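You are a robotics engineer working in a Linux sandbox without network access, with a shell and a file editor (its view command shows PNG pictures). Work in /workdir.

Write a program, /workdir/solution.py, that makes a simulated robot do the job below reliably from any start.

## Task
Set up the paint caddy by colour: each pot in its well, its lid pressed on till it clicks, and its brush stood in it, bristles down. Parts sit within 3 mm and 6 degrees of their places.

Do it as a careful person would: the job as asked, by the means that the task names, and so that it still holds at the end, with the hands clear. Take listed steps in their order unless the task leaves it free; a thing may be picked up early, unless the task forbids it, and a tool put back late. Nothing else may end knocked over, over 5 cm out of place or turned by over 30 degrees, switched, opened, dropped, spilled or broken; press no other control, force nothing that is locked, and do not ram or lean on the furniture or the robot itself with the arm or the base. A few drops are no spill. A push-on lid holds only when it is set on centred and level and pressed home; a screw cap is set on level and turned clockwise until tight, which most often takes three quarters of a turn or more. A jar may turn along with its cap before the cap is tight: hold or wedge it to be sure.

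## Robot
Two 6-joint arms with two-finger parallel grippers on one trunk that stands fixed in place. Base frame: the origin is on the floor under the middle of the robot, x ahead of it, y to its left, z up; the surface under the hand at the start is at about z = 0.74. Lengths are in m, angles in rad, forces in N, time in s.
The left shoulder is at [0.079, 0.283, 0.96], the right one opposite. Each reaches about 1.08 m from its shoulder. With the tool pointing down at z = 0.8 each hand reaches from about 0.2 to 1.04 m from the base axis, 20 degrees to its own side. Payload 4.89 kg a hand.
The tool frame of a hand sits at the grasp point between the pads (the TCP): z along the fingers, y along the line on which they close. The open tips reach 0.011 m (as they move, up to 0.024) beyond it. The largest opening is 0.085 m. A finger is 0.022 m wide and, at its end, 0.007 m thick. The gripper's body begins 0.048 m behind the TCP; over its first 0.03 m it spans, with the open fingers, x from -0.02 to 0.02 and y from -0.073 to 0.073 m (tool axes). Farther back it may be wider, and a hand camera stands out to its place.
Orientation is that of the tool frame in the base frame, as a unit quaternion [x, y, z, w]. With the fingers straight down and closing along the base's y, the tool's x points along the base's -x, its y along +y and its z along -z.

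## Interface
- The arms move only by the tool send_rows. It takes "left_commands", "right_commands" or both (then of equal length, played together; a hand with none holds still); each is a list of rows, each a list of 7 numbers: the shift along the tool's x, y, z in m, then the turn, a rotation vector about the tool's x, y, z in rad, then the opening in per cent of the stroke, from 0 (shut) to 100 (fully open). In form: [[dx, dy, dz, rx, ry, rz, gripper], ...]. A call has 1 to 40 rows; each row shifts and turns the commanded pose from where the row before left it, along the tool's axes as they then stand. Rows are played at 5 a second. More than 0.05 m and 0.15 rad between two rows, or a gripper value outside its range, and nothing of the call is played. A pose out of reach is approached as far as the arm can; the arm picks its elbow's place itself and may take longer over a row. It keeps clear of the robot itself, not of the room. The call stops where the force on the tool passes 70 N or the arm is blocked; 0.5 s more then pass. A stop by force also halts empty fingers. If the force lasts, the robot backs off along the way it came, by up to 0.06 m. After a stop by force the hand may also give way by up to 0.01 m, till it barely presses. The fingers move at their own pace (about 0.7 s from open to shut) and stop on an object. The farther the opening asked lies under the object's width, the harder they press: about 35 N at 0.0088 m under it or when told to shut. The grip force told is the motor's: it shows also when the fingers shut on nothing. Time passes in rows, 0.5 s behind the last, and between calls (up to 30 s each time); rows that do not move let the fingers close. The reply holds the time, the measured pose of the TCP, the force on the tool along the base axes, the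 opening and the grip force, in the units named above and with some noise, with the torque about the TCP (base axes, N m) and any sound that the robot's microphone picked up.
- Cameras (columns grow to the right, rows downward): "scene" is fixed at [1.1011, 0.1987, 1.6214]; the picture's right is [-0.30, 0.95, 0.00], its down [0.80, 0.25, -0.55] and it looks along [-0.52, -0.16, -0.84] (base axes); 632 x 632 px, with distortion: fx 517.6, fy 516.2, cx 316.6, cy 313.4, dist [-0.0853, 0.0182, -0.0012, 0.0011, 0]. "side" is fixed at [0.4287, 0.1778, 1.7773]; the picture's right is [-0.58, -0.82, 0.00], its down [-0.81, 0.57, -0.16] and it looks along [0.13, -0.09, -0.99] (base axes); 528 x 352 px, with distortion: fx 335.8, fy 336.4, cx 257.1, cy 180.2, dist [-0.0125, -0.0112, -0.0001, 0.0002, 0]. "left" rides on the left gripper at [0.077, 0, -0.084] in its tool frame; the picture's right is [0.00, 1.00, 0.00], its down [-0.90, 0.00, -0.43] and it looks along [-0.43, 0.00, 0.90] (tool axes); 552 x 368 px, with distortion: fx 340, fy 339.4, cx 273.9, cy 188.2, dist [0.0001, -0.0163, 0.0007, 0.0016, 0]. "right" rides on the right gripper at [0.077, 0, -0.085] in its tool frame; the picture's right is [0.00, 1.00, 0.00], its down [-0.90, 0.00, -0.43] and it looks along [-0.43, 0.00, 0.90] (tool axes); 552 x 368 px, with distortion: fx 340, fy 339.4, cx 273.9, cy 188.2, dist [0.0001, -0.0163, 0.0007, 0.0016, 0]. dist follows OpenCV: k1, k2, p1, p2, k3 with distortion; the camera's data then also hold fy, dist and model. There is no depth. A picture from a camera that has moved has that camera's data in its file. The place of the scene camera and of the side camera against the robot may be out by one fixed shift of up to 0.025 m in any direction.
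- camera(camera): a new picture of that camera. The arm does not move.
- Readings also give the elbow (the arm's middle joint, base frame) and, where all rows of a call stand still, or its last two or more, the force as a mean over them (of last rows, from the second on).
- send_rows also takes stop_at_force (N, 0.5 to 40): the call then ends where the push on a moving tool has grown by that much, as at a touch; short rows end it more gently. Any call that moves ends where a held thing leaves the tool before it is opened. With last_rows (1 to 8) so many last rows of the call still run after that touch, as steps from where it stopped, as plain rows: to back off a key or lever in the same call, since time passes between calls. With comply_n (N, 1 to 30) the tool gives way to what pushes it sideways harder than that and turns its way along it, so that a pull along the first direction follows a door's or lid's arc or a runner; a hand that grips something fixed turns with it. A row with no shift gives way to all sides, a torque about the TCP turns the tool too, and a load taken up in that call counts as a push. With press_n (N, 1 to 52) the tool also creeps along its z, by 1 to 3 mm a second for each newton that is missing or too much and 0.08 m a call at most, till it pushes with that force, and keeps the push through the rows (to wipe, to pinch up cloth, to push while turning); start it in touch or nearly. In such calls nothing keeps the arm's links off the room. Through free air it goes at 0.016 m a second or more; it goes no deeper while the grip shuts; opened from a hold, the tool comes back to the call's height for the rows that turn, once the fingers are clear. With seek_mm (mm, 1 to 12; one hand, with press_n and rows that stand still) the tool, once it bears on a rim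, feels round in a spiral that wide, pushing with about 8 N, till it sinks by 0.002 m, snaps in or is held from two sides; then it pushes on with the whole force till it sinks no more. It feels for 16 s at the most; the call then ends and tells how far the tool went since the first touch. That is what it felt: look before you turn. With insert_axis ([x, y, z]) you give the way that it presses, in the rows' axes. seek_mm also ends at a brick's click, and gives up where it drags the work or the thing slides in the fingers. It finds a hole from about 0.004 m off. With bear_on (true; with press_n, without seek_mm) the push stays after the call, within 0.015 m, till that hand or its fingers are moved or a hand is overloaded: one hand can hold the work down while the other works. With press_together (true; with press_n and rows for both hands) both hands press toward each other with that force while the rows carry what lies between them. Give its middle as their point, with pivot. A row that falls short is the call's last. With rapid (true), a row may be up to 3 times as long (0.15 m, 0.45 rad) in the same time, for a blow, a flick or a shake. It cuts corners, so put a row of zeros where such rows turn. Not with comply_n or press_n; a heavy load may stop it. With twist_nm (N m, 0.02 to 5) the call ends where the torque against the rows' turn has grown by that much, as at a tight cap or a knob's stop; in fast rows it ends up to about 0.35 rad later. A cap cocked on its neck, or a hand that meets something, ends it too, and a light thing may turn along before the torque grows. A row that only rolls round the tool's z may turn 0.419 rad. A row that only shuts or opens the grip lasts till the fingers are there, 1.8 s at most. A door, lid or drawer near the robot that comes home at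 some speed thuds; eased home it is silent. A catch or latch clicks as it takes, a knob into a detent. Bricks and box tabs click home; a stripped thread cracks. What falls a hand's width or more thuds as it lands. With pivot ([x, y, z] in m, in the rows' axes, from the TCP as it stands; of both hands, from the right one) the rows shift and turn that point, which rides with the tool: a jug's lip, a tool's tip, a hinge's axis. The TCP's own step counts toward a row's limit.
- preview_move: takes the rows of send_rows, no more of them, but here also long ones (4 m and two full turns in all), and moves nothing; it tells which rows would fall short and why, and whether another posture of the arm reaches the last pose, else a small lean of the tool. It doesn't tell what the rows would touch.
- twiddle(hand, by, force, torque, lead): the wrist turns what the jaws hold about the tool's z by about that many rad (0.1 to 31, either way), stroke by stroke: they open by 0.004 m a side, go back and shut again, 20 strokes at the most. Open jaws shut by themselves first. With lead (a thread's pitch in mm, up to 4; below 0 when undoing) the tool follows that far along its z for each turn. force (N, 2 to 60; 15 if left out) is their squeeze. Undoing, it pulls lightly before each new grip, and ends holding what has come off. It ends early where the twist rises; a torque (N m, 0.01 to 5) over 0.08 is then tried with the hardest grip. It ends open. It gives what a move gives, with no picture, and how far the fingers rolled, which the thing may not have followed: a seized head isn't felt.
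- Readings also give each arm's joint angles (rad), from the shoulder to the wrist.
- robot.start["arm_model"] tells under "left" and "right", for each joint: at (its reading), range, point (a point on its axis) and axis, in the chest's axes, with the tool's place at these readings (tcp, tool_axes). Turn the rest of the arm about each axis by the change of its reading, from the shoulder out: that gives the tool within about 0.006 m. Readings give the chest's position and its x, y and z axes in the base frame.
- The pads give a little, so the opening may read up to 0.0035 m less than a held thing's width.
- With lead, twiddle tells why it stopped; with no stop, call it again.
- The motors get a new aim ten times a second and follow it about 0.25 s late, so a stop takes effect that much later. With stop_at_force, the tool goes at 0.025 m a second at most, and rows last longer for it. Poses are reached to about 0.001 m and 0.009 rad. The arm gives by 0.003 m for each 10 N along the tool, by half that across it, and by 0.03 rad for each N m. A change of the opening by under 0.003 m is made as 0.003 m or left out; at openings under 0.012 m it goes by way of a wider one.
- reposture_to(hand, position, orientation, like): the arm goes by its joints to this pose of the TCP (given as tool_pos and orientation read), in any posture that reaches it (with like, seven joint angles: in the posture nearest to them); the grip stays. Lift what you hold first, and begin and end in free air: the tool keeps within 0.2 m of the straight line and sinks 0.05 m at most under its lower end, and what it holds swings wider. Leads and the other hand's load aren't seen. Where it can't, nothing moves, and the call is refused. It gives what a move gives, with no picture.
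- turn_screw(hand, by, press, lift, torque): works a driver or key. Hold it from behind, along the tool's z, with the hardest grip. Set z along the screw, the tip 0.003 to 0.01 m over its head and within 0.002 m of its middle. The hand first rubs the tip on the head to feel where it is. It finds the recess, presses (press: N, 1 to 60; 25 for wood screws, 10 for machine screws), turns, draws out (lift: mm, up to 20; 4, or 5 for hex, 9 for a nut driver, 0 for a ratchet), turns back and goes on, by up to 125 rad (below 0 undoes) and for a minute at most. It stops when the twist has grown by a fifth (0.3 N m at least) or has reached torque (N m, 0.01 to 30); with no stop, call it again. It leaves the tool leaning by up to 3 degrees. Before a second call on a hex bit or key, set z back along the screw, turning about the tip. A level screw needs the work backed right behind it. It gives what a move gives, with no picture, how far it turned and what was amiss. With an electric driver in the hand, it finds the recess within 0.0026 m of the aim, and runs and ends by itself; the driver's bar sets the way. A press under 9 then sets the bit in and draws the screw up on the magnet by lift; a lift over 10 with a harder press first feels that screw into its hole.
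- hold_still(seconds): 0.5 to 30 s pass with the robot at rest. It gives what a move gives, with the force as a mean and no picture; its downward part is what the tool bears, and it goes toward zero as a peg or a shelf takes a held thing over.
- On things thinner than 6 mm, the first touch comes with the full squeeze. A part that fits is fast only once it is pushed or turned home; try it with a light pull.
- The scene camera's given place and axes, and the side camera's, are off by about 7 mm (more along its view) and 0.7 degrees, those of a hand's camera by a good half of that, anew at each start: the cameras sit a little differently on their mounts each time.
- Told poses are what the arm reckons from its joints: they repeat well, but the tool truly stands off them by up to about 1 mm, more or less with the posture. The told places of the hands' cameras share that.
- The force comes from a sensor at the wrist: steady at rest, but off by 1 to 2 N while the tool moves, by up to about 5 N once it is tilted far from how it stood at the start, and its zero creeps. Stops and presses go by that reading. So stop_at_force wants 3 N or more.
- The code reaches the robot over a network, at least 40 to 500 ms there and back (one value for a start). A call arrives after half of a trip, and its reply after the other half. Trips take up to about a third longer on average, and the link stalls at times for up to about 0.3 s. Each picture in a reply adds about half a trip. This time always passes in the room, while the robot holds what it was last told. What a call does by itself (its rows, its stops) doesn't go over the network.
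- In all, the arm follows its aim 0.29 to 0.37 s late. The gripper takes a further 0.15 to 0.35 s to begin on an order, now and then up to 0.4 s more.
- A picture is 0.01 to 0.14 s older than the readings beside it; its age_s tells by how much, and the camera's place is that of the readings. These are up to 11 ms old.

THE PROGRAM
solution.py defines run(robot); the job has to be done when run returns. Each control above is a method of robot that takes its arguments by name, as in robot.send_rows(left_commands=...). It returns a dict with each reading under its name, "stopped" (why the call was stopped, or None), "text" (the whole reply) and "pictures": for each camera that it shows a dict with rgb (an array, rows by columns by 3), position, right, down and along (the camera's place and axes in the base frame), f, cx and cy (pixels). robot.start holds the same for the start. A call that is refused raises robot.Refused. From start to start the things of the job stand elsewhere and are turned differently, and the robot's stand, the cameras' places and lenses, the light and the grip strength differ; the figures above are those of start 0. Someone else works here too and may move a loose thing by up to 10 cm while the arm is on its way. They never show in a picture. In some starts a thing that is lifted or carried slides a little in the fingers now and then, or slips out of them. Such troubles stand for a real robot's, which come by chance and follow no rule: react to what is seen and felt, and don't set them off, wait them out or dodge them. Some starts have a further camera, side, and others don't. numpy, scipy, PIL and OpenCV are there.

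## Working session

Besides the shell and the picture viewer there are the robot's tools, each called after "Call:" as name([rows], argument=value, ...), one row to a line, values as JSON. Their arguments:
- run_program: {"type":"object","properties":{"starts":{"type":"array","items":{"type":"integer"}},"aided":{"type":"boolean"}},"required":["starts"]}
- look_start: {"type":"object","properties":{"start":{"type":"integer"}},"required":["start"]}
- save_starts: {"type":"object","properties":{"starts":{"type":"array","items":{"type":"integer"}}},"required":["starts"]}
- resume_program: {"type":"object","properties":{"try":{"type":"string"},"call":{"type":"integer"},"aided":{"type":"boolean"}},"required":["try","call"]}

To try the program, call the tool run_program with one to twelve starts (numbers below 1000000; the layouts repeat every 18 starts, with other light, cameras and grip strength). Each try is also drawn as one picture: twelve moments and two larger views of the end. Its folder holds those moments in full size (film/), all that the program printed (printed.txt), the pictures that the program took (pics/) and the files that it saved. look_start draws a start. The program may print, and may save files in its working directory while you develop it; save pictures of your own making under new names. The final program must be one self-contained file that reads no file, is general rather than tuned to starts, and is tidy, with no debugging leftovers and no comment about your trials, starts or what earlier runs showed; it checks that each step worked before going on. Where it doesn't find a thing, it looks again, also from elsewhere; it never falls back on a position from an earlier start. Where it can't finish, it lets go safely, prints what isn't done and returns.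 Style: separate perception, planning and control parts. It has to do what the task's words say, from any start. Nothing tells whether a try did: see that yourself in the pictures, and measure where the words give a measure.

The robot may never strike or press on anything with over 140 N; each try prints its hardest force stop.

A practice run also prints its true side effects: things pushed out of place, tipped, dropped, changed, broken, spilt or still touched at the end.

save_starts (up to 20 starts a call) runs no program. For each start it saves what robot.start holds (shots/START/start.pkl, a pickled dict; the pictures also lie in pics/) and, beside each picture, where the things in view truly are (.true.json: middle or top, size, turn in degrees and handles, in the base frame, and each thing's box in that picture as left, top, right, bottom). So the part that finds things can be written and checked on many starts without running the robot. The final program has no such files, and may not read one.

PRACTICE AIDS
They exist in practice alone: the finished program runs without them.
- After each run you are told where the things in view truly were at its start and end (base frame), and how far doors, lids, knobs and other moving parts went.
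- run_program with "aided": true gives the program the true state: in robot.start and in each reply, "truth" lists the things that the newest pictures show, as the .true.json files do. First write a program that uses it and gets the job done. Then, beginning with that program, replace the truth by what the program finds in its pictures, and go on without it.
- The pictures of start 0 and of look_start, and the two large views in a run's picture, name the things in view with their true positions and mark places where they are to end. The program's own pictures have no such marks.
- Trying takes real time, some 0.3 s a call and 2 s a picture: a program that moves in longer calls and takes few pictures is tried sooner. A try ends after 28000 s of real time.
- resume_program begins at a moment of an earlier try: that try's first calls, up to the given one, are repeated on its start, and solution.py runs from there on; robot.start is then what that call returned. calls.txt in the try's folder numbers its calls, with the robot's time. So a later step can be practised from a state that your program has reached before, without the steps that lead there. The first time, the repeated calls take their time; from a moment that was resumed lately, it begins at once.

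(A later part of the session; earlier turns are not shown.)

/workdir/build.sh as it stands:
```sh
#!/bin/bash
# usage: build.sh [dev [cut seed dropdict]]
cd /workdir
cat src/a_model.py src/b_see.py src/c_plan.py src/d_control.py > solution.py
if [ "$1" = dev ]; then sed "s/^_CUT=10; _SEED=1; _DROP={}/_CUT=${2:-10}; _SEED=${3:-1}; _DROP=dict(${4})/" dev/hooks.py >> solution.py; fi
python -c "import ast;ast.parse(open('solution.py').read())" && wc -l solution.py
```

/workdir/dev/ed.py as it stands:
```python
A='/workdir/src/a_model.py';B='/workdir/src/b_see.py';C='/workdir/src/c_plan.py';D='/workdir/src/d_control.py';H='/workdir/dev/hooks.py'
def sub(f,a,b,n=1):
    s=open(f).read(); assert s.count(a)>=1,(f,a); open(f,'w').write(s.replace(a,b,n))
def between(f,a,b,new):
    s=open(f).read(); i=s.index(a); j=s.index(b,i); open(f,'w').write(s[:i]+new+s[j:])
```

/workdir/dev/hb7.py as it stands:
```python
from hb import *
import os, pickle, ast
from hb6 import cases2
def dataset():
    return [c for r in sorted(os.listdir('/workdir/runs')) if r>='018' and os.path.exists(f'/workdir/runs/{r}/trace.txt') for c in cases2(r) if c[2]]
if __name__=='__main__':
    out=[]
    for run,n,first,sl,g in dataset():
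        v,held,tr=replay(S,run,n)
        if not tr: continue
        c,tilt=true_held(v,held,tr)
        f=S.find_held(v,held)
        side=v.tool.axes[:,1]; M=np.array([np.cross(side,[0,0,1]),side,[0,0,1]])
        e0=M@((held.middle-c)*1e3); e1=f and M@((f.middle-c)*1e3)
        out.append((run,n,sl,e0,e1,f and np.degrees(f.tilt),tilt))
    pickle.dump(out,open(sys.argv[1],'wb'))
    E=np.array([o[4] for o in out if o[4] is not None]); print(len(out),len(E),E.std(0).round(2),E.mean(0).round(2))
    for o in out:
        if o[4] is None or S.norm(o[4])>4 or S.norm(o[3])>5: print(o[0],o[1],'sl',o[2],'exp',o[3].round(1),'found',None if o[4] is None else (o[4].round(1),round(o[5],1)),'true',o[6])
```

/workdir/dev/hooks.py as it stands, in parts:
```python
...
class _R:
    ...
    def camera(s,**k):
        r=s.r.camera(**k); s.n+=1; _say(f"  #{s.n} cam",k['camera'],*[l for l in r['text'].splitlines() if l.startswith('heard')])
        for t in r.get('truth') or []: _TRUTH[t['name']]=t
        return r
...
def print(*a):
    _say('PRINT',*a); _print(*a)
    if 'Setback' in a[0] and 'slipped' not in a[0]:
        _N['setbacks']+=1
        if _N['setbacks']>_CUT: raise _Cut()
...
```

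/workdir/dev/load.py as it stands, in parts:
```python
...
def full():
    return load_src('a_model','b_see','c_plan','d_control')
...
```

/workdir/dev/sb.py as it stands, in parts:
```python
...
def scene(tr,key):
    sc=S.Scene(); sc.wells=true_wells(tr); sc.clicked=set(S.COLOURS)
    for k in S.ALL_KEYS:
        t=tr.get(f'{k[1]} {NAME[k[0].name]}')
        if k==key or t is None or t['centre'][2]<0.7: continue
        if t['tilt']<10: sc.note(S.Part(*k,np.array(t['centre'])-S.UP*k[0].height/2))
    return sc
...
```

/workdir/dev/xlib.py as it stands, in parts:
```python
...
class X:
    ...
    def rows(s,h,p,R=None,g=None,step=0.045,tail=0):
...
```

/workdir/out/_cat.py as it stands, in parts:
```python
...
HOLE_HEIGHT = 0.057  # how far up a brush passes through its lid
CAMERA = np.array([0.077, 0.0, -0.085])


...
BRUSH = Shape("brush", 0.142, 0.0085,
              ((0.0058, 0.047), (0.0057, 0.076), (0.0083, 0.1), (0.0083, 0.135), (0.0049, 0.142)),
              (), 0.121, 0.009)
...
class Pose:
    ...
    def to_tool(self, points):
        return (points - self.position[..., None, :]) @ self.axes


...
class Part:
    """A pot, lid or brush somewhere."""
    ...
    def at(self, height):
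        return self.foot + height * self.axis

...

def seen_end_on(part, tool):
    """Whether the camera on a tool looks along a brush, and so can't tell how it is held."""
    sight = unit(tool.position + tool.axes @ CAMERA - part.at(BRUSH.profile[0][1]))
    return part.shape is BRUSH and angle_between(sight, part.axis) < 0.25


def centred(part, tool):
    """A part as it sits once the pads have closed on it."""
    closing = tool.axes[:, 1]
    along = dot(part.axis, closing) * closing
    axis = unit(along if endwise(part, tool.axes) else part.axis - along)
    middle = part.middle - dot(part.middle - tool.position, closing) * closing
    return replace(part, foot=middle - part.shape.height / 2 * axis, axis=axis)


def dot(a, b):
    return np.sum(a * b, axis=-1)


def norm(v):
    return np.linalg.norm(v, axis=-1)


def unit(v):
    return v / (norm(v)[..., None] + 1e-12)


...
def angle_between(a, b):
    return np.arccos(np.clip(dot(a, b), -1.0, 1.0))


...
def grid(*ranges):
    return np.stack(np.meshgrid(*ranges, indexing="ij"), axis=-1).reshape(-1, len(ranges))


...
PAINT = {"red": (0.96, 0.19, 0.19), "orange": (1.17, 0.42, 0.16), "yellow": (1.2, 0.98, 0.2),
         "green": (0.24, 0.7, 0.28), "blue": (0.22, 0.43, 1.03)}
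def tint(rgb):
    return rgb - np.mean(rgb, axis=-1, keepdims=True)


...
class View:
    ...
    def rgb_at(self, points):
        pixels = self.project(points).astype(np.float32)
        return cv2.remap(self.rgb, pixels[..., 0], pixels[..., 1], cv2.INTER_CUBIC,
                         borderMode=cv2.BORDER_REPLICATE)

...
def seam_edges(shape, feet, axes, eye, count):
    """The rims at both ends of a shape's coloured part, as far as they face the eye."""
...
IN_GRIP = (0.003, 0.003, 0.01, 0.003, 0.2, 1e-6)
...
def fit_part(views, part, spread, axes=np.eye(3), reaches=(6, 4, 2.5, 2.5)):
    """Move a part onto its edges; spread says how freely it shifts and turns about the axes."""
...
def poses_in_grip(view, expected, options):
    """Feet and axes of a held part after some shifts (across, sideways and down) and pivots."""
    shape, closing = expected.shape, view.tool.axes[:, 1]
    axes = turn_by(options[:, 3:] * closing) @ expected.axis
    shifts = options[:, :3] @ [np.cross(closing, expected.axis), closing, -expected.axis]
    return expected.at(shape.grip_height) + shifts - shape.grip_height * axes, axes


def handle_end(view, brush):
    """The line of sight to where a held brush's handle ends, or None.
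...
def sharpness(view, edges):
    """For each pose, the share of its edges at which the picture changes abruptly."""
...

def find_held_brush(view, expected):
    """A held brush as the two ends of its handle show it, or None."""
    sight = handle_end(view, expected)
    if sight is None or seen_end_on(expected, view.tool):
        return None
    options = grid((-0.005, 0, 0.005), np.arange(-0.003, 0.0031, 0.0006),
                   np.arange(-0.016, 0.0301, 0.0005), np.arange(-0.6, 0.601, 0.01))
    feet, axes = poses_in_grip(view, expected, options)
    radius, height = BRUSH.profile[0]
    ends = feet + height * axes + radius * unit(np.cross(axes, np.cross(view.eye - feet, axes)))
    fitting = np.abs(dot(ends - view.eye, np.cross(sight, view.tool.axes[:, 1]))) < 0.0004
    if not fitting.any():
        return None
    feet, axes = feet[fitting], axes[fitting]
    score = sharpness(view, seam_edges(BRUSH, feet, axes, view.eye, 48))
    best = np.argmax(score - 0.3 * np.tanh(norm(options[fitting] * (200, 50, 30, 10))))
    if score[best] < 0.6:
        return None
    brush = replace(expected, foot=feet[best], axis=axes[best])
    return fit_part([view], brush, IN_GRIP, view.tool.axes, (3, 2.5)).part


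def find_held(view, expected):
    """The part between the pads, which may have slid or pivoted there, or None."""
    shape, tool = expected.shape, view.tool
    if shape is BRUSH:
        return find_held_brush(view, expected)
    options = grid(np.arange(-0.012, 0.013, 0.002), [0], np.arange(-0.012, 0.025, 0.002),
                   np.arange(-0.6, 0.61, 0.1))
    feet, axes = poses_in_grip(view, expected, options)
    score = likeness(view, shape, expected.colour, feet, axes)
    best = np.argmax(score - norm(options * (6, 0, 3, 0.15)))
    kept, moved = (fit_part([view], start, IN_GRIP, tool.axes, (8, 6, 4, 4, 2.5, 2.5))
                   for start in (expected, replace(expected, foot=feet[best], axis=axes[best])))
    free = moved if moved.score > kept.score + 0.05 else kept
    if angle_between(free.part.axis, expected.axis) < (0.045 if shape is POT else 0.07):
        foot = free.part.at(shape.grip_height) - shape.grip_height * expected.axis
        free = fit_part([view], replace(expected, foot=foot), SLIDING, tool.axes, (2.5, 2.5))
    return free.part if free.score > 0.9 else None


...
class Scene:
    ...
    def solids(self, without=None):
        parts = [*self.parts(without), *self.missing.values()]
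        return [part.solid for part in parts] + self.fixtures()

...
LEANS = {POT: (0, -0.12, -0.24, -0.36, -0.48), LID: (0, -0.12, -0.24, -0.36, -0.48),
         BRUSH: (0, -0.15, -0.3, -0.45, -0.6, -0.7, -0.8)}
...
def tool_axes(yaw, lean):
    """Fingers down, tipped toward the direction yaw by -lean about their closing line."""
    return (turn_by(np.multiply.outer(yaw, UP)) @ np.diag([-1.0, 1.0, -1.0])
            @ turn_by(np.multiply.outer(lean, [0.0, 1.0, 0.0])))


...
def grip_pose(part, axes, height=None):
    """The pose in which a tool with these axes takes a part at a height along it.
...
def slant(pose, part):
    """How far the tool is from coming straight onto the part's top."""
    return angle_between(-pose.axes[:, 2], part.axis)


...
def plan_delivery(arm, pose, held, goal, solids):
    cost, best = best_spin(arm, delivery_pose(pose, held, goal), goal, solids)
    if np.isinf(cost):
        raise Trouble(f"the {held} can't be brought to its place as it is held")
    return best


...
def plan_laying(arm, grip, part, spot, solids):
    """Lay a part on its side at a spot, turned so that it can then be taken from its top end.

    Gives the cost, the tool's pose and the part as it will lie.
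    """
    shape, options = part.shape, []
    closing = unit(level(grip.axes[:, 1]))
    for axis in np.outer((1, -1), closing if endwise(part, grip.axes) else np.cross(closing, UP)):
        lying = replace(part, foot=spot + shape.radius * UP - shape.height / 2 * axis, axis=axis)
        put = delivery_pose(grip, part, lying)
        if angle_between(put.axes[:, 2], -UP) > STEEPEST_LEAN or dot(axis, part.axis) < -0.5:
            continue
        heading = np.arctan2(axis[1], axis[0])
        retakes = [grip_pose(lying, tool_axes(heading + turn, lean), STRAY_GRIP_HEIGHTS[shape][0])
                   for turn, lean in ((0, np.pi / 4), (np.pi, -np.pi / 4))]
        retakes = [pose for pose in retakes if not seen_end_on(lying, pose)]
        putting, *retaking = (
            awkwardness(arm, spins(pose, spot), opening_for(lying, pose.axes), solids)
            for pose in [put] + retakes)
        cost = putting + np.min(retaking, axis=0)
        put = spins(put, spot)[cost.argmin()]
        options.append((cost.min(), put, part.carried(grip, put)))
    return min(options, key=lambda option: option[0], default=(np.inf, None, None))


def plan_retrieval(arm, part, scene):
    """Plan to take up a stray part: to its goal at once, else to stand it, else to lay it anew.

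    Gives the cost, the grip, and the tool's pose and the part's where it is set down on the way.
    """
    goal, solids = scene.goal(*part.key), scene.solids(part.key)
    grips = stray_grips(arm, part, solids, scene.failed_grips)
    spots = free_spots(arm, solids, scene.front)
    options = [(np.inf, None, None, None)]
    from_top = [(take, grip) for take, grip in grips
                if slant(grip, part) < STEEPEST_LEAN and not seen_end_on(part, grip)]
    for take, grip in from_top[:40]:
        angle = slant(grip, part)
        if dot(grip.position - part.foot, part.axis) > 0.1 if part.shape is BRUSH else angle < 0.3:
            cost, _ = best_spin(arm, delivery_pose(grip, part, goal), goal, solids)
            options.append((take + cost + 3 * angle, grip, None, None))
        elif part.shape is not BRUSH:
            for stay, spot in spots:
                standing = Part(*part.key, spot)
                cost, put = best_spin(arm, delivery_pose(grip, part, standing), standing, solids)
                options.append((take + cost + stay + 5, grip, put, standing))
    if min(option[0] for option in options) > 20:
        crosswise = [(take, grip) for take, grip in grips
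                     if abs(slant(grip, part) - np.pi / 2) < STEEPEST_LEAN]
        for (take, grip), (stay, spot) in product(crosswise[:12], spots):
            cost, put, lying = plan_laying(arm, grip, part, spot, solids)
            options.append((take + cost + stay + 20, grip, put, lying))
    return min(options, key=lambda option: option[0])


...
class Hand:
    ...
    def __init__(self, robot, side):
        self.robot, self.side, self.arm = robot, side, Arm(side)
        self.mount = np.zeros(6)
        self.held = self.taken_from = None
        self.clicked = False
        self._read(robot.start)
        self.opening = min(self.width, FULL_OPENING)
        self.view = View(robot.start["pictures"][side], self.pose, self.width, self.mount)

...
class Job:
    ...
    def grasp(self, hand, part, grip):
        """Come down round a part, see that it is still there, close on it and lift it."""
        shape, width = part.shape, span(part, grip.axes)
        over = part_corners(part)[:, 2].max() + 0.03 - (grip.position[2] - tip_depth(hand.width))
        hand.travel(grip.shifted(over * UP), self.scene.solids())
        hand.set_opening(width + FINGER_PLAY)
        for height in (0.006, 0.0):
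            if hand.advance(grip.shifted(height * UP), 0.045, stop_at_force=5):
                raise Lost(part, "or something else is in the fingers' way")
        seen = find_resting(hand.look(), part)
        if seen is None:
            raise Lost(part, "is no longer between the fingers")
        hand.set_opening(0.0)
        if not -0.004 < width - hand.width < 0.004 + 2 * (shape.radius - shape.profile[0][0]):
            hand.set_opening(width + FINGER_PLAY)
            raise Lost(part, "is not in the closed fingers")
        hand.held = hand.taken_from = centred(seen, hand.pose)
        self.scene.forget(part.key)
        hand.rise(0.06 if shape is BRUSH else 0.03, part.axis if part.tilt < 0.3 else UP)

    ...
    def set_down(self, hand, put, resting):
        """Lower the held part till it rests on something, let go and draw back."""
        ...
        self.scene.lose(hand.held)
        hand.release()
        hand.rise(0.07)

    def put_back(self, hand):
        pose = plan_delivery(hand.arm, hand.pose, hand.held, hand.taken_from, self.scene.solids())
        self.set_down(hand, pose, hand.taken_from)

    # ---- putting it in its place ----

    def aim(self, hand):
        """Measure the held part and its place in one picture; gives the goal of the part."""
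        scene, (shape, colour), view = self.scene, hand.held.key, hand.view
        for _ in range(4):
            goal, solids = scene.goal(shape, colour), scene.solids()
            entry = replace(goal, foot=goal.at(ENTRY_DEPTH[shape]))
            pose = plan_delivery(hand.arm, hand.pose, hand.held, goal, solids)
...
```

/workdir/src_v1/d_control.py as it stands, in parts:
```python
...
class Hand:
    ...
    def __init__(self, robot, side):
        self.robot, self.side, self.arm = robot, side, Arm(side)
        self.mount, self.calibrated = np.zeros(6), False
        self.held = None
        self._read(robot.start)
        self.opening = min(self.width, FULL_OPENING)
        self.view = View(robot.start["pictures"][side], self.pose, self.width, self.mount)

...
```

View /workdir/out/m.png

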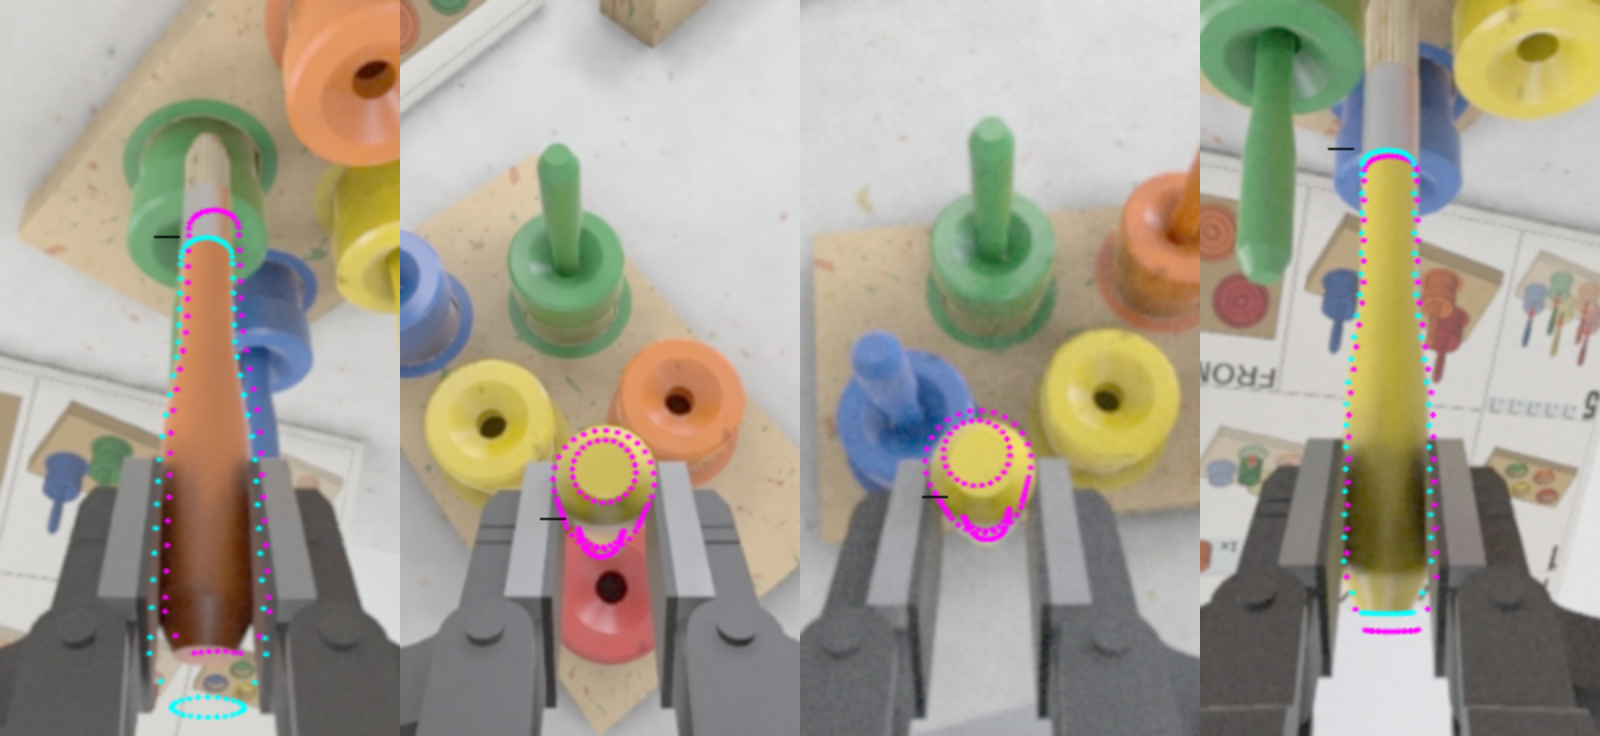

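```bash
cd /workdir/dev; cat > e5.py <<'EOF'
from ed import *
between(B,"def find_held_brush(view, expected):","def find_held(view, expected):",'''def purity(view, points, colour):
    """How purely the picture shows a colour at these points, however dark it is: up to 1."""
    paint = tint(unit(np.array(PAINT[colour])))
    return np.clip(2 * dot(tint(unit(view.rgb_at(points))), paint) / dot(paint, paint), 0, 1)


def find_held_brush(view, expected):
    """A held brush as the two ends of its handle show it, or None."""
    sight = handle_end(view, expected)
    if sight is None or not hold_shows(expected, view.tool):
        return None
    closing = view.tool.axes[:, 1]
    options = grid((-0.005, 0, 0.005), np.arange(-0.003, 0.0031, 0.0006),
                   np.arange(-0.016, 0.0301, 0.0005), np.arange(-0.6, 0.601, 0.01))
    feet, axes = poses_in_grip(view, expected, options)
    near_side = unit(np.cross(axes, np.cross(view.eye - feet, axes)))
    radius, height = BRUSH.profile[0]
    ends = feet + height * axes + radius * near_side
    fitting = np.abs(dot(ends - view.eye, np.cross(sight, closing))) < 0.0004
    if not fitting.any():
        return None
    options, feet, axes, near_side = (rows[fitting] for rows in (options, feet, axes, near_side))
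    score = sharpness(view, seam_edges(BRUSH, feet, axes, view.eye, 48))
    under_top = (feet + 0.137 * axes + 0.007 * near_side)[:, None] + np.outer((-3e-3, 3e-3), closing)
    best = np.argmax(score + 0.3 * purity(view, under_top, expected.colour).mean(axis=1)
                     - 0.3 * np.tanh(norm(options * (200, 50, 30, 10))))
    if score[best] < 0.6:
        return None
    brush = replace(expected, foot=feet[best], axis=axes[best])
    return fit_part([view], brush, IN_GRIP, view.tool.axes, (3, 2.5)).part


''')
between(A,"def seen_end_on(part, tool):","def centred(part, tool):",'''def hold_shows(part, tool):
    """Whether the camera on a tool can tell how a part is held.

    A brush has to show both ends of its handle, and must not point at the camera.
    """
    ends = part.at(np.array([[BRUSH.profile[0][1]], [BRUSH.height]]))
    sights = unit(tool.to_tool(ends) - CAMERA)
    return part.shape is not BRUSH or (angle_between(sights, CAMERA_AXIS).max() < CAMERA_HALF_ANGLE
                                       and angle_between(-sights[0], part.axis @ tool.axes) > 0.25)


''')
sub(A,"CAMERA = np.array([0.077, 0.0, -0.085])\n","""CAMERA, CAMERA_AXIS = np.array([0.077, 0.0, -0.085]), np.array([-0.431, 0.0, 0.902])
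CAMERA_HALF_ANGLE = 0.48
""")
sub(C,"if not seen_end_on(lying, pose)]","if hold_shows(lying, pose)]")
sub(C,"and not seen_end_on(part, grip)]","and hold_shows(part, grip)]")
EOF
python3 e5.py; time python3 hb7.py ../out/hb7_b.pkl; cat > t1.py <<'EOF'
from load import *
S=full(); from _cat import *
def ang(p,t):
    ends = p.at(np.array([[BRUSH.profile[0][1]], [BRUSH.height]])); s=unit(t.to_tool(ends) - CAMERA)
    return np.degrees(np.arctan2(-s[:,0],s[:,2])-np.arctan2(.431,.902)).round(1)
p=Part(BRUSH,'red',np.array([.7,0,.746]))
for lean in LEANS[BRUSH]:
    g=grip_pose(p,tool_axes(0.,lean)); print('up',lean,ang(p,g),hold_shows(p,g))
p=Part(BRUSH,'red',np.array([.7,0,.748]),np.array([1.,0,0]))
for h in (.121,.105):
  for turn,lean in ((0,.68),(0,.785),(0,.9),(np.pi,-.68),(np.pi,-.785),(np.pi,-.9)):
    g=grip_pose(p,tool_axes(turn,lean),h); print('lying',h,round(turn),lean,round(np.degrees(slant(g,p))),ang(p,g),hold_shows(p,g))
EOF
python3 t1.py
```

```text
274 271 [1.39 1.09 0.83] [-0.1  -0.3   0.38]
018_start36 514 sl 0 exp [-5.3 -0.2  0.1] found (array([-2.5, -0.5,  1.1]), np.float64(3.3)) true 3
018_start38 551 sl 44 exp [ 1.8 -1.6  1.7] found None true 1
018_start41 1382 sl 44 exp [-0.2  0.8  3.5] found None true 1
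019_start49 497 sl 0 exp [-5.3  0.3  0. ] found (array([-1.8, -0.6,  0.7]), np.float64(3.2)) true 2
019_start50 460 sl 26 exp [-5.3 -0.4 -0. ] found (array([-3.8, -2. ,  5.2]), np.float64(6.2)) true 4
019_start51 468 sl 9 exp [-5.7 -0.3 -0. ] found (array([-1.9, -1. ,  1.1]), np.float64(4.1)) true 3
019_start57 410 sl 9 exp [-5.7  0.   0.3] found (array([-0.7,  0.5, -0. ]), np.float64(3.1)) true 3
019_start58 499 sl 0 exp [-5.4  0.4  0.1] found (array([-0.5,  1.7,  1.2]), np.float64(3.1)) true 3
020_start66 508 sl 9 exp [-5.7  0.2  0.1] found (array([-1.3,  0.1,  1. ]), np.float64(3.5)) true 3
020_start66 533 sl 17 exp [-6.  -0.3  0.4] found (array([-1.4, -0.4,  0.7]), np.float64(4.0)) true 3
021_start71 369 sl 0 exp [ 5.  -0.6  0.3] found (array([ 2.1, -0.6, -0. ]), np.float64(3.5)) true 4
022_start68 552 sl 21 exp [ 5.1 -0.5 -0.3] found (array([ 0.7,  0.2, -0.4]), np.float64(3.2)) true 4
022_start73 402 sl 0 exp [-5.2 -0.9  0.1] found (array([-1.9,  0.4,  1.7]), np.float64(3.1)) true 3
023_start74 518 sl 17 exp [-6.  -0.4 -0.3] found (array([-0.8, -0.8,  0.9]), np.float64(4.4)) true 4
023_start74 601 sl 49 exp [-1.   0.3  0.3] found None true 1
023_start75 777 sl 0 exp [-5.1 -0.   0.6] found (array([-2.4,  1.1,  2.4]), np.float64(3.3)) true 3
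023_start79 632 sl 49 exp [ 2.1 -0.4  2.8] found (array([ 4.3, -1. , -0.1]), np.float64(0.5)) true 2
up 0 [-1.6 18.8] True
up -0.15 [-4.7 19.9] True
up -0.3 [-7.6 20.7] True
up -0.45 [-10.5  21.3] True
up -0.6 [-13.2  21.6] True
up -0.7 [-14.9  21.7] True
up -0.8 [-16.6  21.7] True
lying 0.121 0 0.68 51 [-16.1  21.1] True
lying 0.121 0 0.785 45 [-14.3  21.6] True
lying 0.121 0 0.9 38 [-12.3  22. ] True
lying 0.121 3 -0.68 51 [14.4  4.7] False
lying 0.121 3 -0.785 45 [12.1  5.6] False
lying 0.121 3 -0.9 38 [9.7 6.8] False
lying 0.105 0 0.68 51 [-10.8  27.6] False
lying 0.105 0 0.785 45 [-9.4 28.3] False
lying 0.105 0 0.9 38 [-7.7 29. ] False
lying 0.105 3 -0.68 51 [13.4  1.2] False
lying 0.105 3 -0.785 45 [11.5  3.2] False
lying 0.105 3 -0.9 38 [9.4 5.7] False
real	0m57.579s
user	1m20.866s
sys	0m4.632s
```

```bash
cd /workdir/dev; cat > e6.py <<'EOF'
from ed import *
sub(D,"        self.held = self.taken_from = None\n","        self.held = None\n        self.taken = None   # the tool's pose and the part's when the part was gripped\n")
sub(D,"        hand.held = hand.taken_from = centred(seen, hand.pose)\n","        hand.held = centred(seen, hand.pose)\n        hand.taken = hand.pose, hand.held\n")
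between(D,"    def put_back(self, hand):","    # ---- putting it in its place",'''    def put_back(self, hand):
        pose, part = hand.taken
        if part.tilt < 0.1:
            pose = plan_delivery(hand.arm, hand.pose, hand.held, part, self.scene.solids())
        self.set_down(hand, pose, part)

''')
sub(B,'''    under_top = (feet + 0.137 * axes + 0.007 * near_side)[:, None] + np.outer((-3e-3, 3e-3), closing)
''','''    under_top = feet + 0.137 * axes + 0.007 * near_side
    under_top = under_top[:, None] + np.outer((-0.003, 0.003), closing)
''')
EOF
python3 e6.py; grep -n "taken_from\|seen_end_on" ../src/*.py hooks.py; awk 'length>100{print FILENAME": "FNR": "length}' ../src/*.py; sed -n '/DROPPED orange brush/,$p' ../runs/023_start74/trace.txt | grep -v -E "^  #" | sed -n 50,100p | cut -c1-150; sed -n '/DROPPED green brush/,/DROPPED orange/p' ../runs/023_start74/trace.txt | grep -v -E "^  #" | head -24 | cut -c1-150
```

```text
find_caddy right
   held in tool [-26.9, -1.1, 27.2] tilt 67.5 err [2.2, -1.7, -6.8] true_tilt 55
   held in tool [-28.8, -0.5, 26.0] tilt 9.3 err [-0.3, -0.5, 1.6] true_tilt 12
find_caddy right
   held in tool [-26.8, -1.1, 27.7] tilt 67.2 err [2.2, -1.2, -7.2] true_tilt 55
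PRINT Setback: the place of the orange brush can't be made out.
insert right
aim right
   held in tool [-28.7, -0.6, 26.2] tilt 7.9 err [0.9, -0.6, 1.3] true_tilt 12
find_caddy right
   held in tool [-27.1, -0.8, 28.1] tilt 68.0 err [1.6, -1.0, -6.7] true_tilt 55
   held in tool [-28.2, -0.4, 26.0] tilt 2.9 err [3.4, 1.4, 1.2] true_tilt 13
find_caddy right
   held in tool [-26.6, -1.1, 27.6] tilt 66.5 err [2.0, -1.6, -7.0] true_tilt 55
   held in tool [-27.1, -0.5, 26.3] tilt 0.4 err [7.3, 2.2, -0.7] true_tilt 11
find_caddy right
   held in tool [-26.1, -0.9, 26.6] tilt 64.7 err [1.4, -1.6, -7.7] true_tilt 55
   held in tool [-27.3, -0.5, 27.0] tilt 1.7 err [7.0, 2.3, -0.8] true_tilt 10
   goal [0.7179, -0.0137, 0.749] err [0.9, -0.7, -1.0] true_tilt 3
   lined up: foot-goal [-0.0, -0.7, 70.3] tilt 0.1
aim right
   held in tool [-29.5, -0.3, 26.9] tilt 11.9 err [-1.6, -1.0, 2.4] true_tilt 11
   held in tool [-29.0, -0.3, 26.5] tilt 3.8 err [0.5, -0.2, 1.5] true_tilt 23
find_caddy right
   held in tool [-27.3, -1.2, 28.0] tilt 65.7 err [2.6, -1.5, -8.2] true_tilt 55
   held in tool [-30.2, -0.3, 27.8] tilt 13.2 err [-1.3, -0.9, 2.6] true_tilt 10
   held in tool [-29.9, -0.6, 27.3] tilt 4.0 err [1.0, -0.5, 1.5] true_tilt 24
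find_caddy right
   held in tool [-27.5, -1.2, 28.6] tilt 66.4 err [2.4, -1.7, -7.2] true_tilt 55
PRINT Setback: the place of the orange brush can't be made out.
put_back right
PRINT Setback: the orange brush can't be brought to its place as it is held.
insert right
aim right
   held in tool [-26.8, -0.9, 26.3] tilt 2.5 err [7.8, 1.7, -0.6] true_tilt 12
   goal [0.7134, -0.015, 0.749] err [-1.6, -2.0, 0.0] true_tilt 0
   lined up: foot-goal [-0.1, -0.2, 69.6] tilt 0.2
confirm right orange brush
   placed? orange brush False 1 err [-0.6, -1.0, -1.0] true_tilt 0 top None
   placed? orange brush True 1 err [-0.6, -1.0, -1.0] true_tilt 0 top [0.0, 0.0, 0.0]
install red brush
hover red brush
   grip right lean 9 roll 0.08 gap 70.5 err [-0.8, -1.3, 0.0] true_tilt 0
   grasped o1.00 m0.00 x0.00 tilt 0.6 slant 9
insert right
aim right
   held in tool [1.9, -0.3, 13.3] tilt 0.1 err [-1.4, -1.4, 1.5] true_tilt 1
   goal [0.6774, 0.0648, 0.749] err [-0.6, -1.2, 0.0] true_tilt 0
   lined up: foot-goal [0.4, 0.4, 70.0] tilt 0.4
confirm right red brush
   placed? red brush True 1 err [-0.6, -0.2, -1.0] true_tilt 0 top [0.0, 0.0, 0.0]
   DROPPED green brush near [ 0.808 -0.206  0.836]
PRINT Setback: the green brush has slipped (practice drop).
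search green brush
search_at green brush 
   looked [0.808, -0.206, 0.78] 4
   exactly green brush truth ([0.835, -0.216, 0.748], 'tilt', 88, 'yaw', -114.0)
   noted green brush [ 0.833 -0.217  0.748] [-0.91  0.41  0.01] astray err [-1.8, -1.5, 0.4] true_tilt 88
retrieve green brush
   retrieval right lean 52 slant 38 then None
   grasped o0.98 m0.00 x0.00 tilt 88. slant 38
insert right
aim right
   held in tool [-9.7, -1.2, 26.3] tilt 4.8 err [1.9, -0.3, -1.2] true_tilt 1
   goal [0.8007, -0.0249, 0.749] err [-1.3, -0.9, 0.0] true_tilt 0
   lined up: foot-goal [-0.5, 0.5, 69.9] tilt 0.5
confirm right green brush
   placed? green brush False 1 err [1.7, 0.1, -1.0] true_tilt 5 top None
   placed? green brush True 1 err [1.7, 0.1, -1.0] true_tilt 5 top [0.0, 0.0, 0.0]
install yellow brush
hover yellow brush
   grip right lean 17 roll 0.06 gap 69.9 err [-0.6, -1.8, 0.0] true_tilt 0
   grasped o0.76 m0.00 x0.00 tilt 3.6 slant 17
insert right
aim right
```

```bash
cd /workdir; ./build.sh dev 16 5 "pot=.12,lid=.12,brush=.35,upto=.7"
```

```text
2262 solution.py
```

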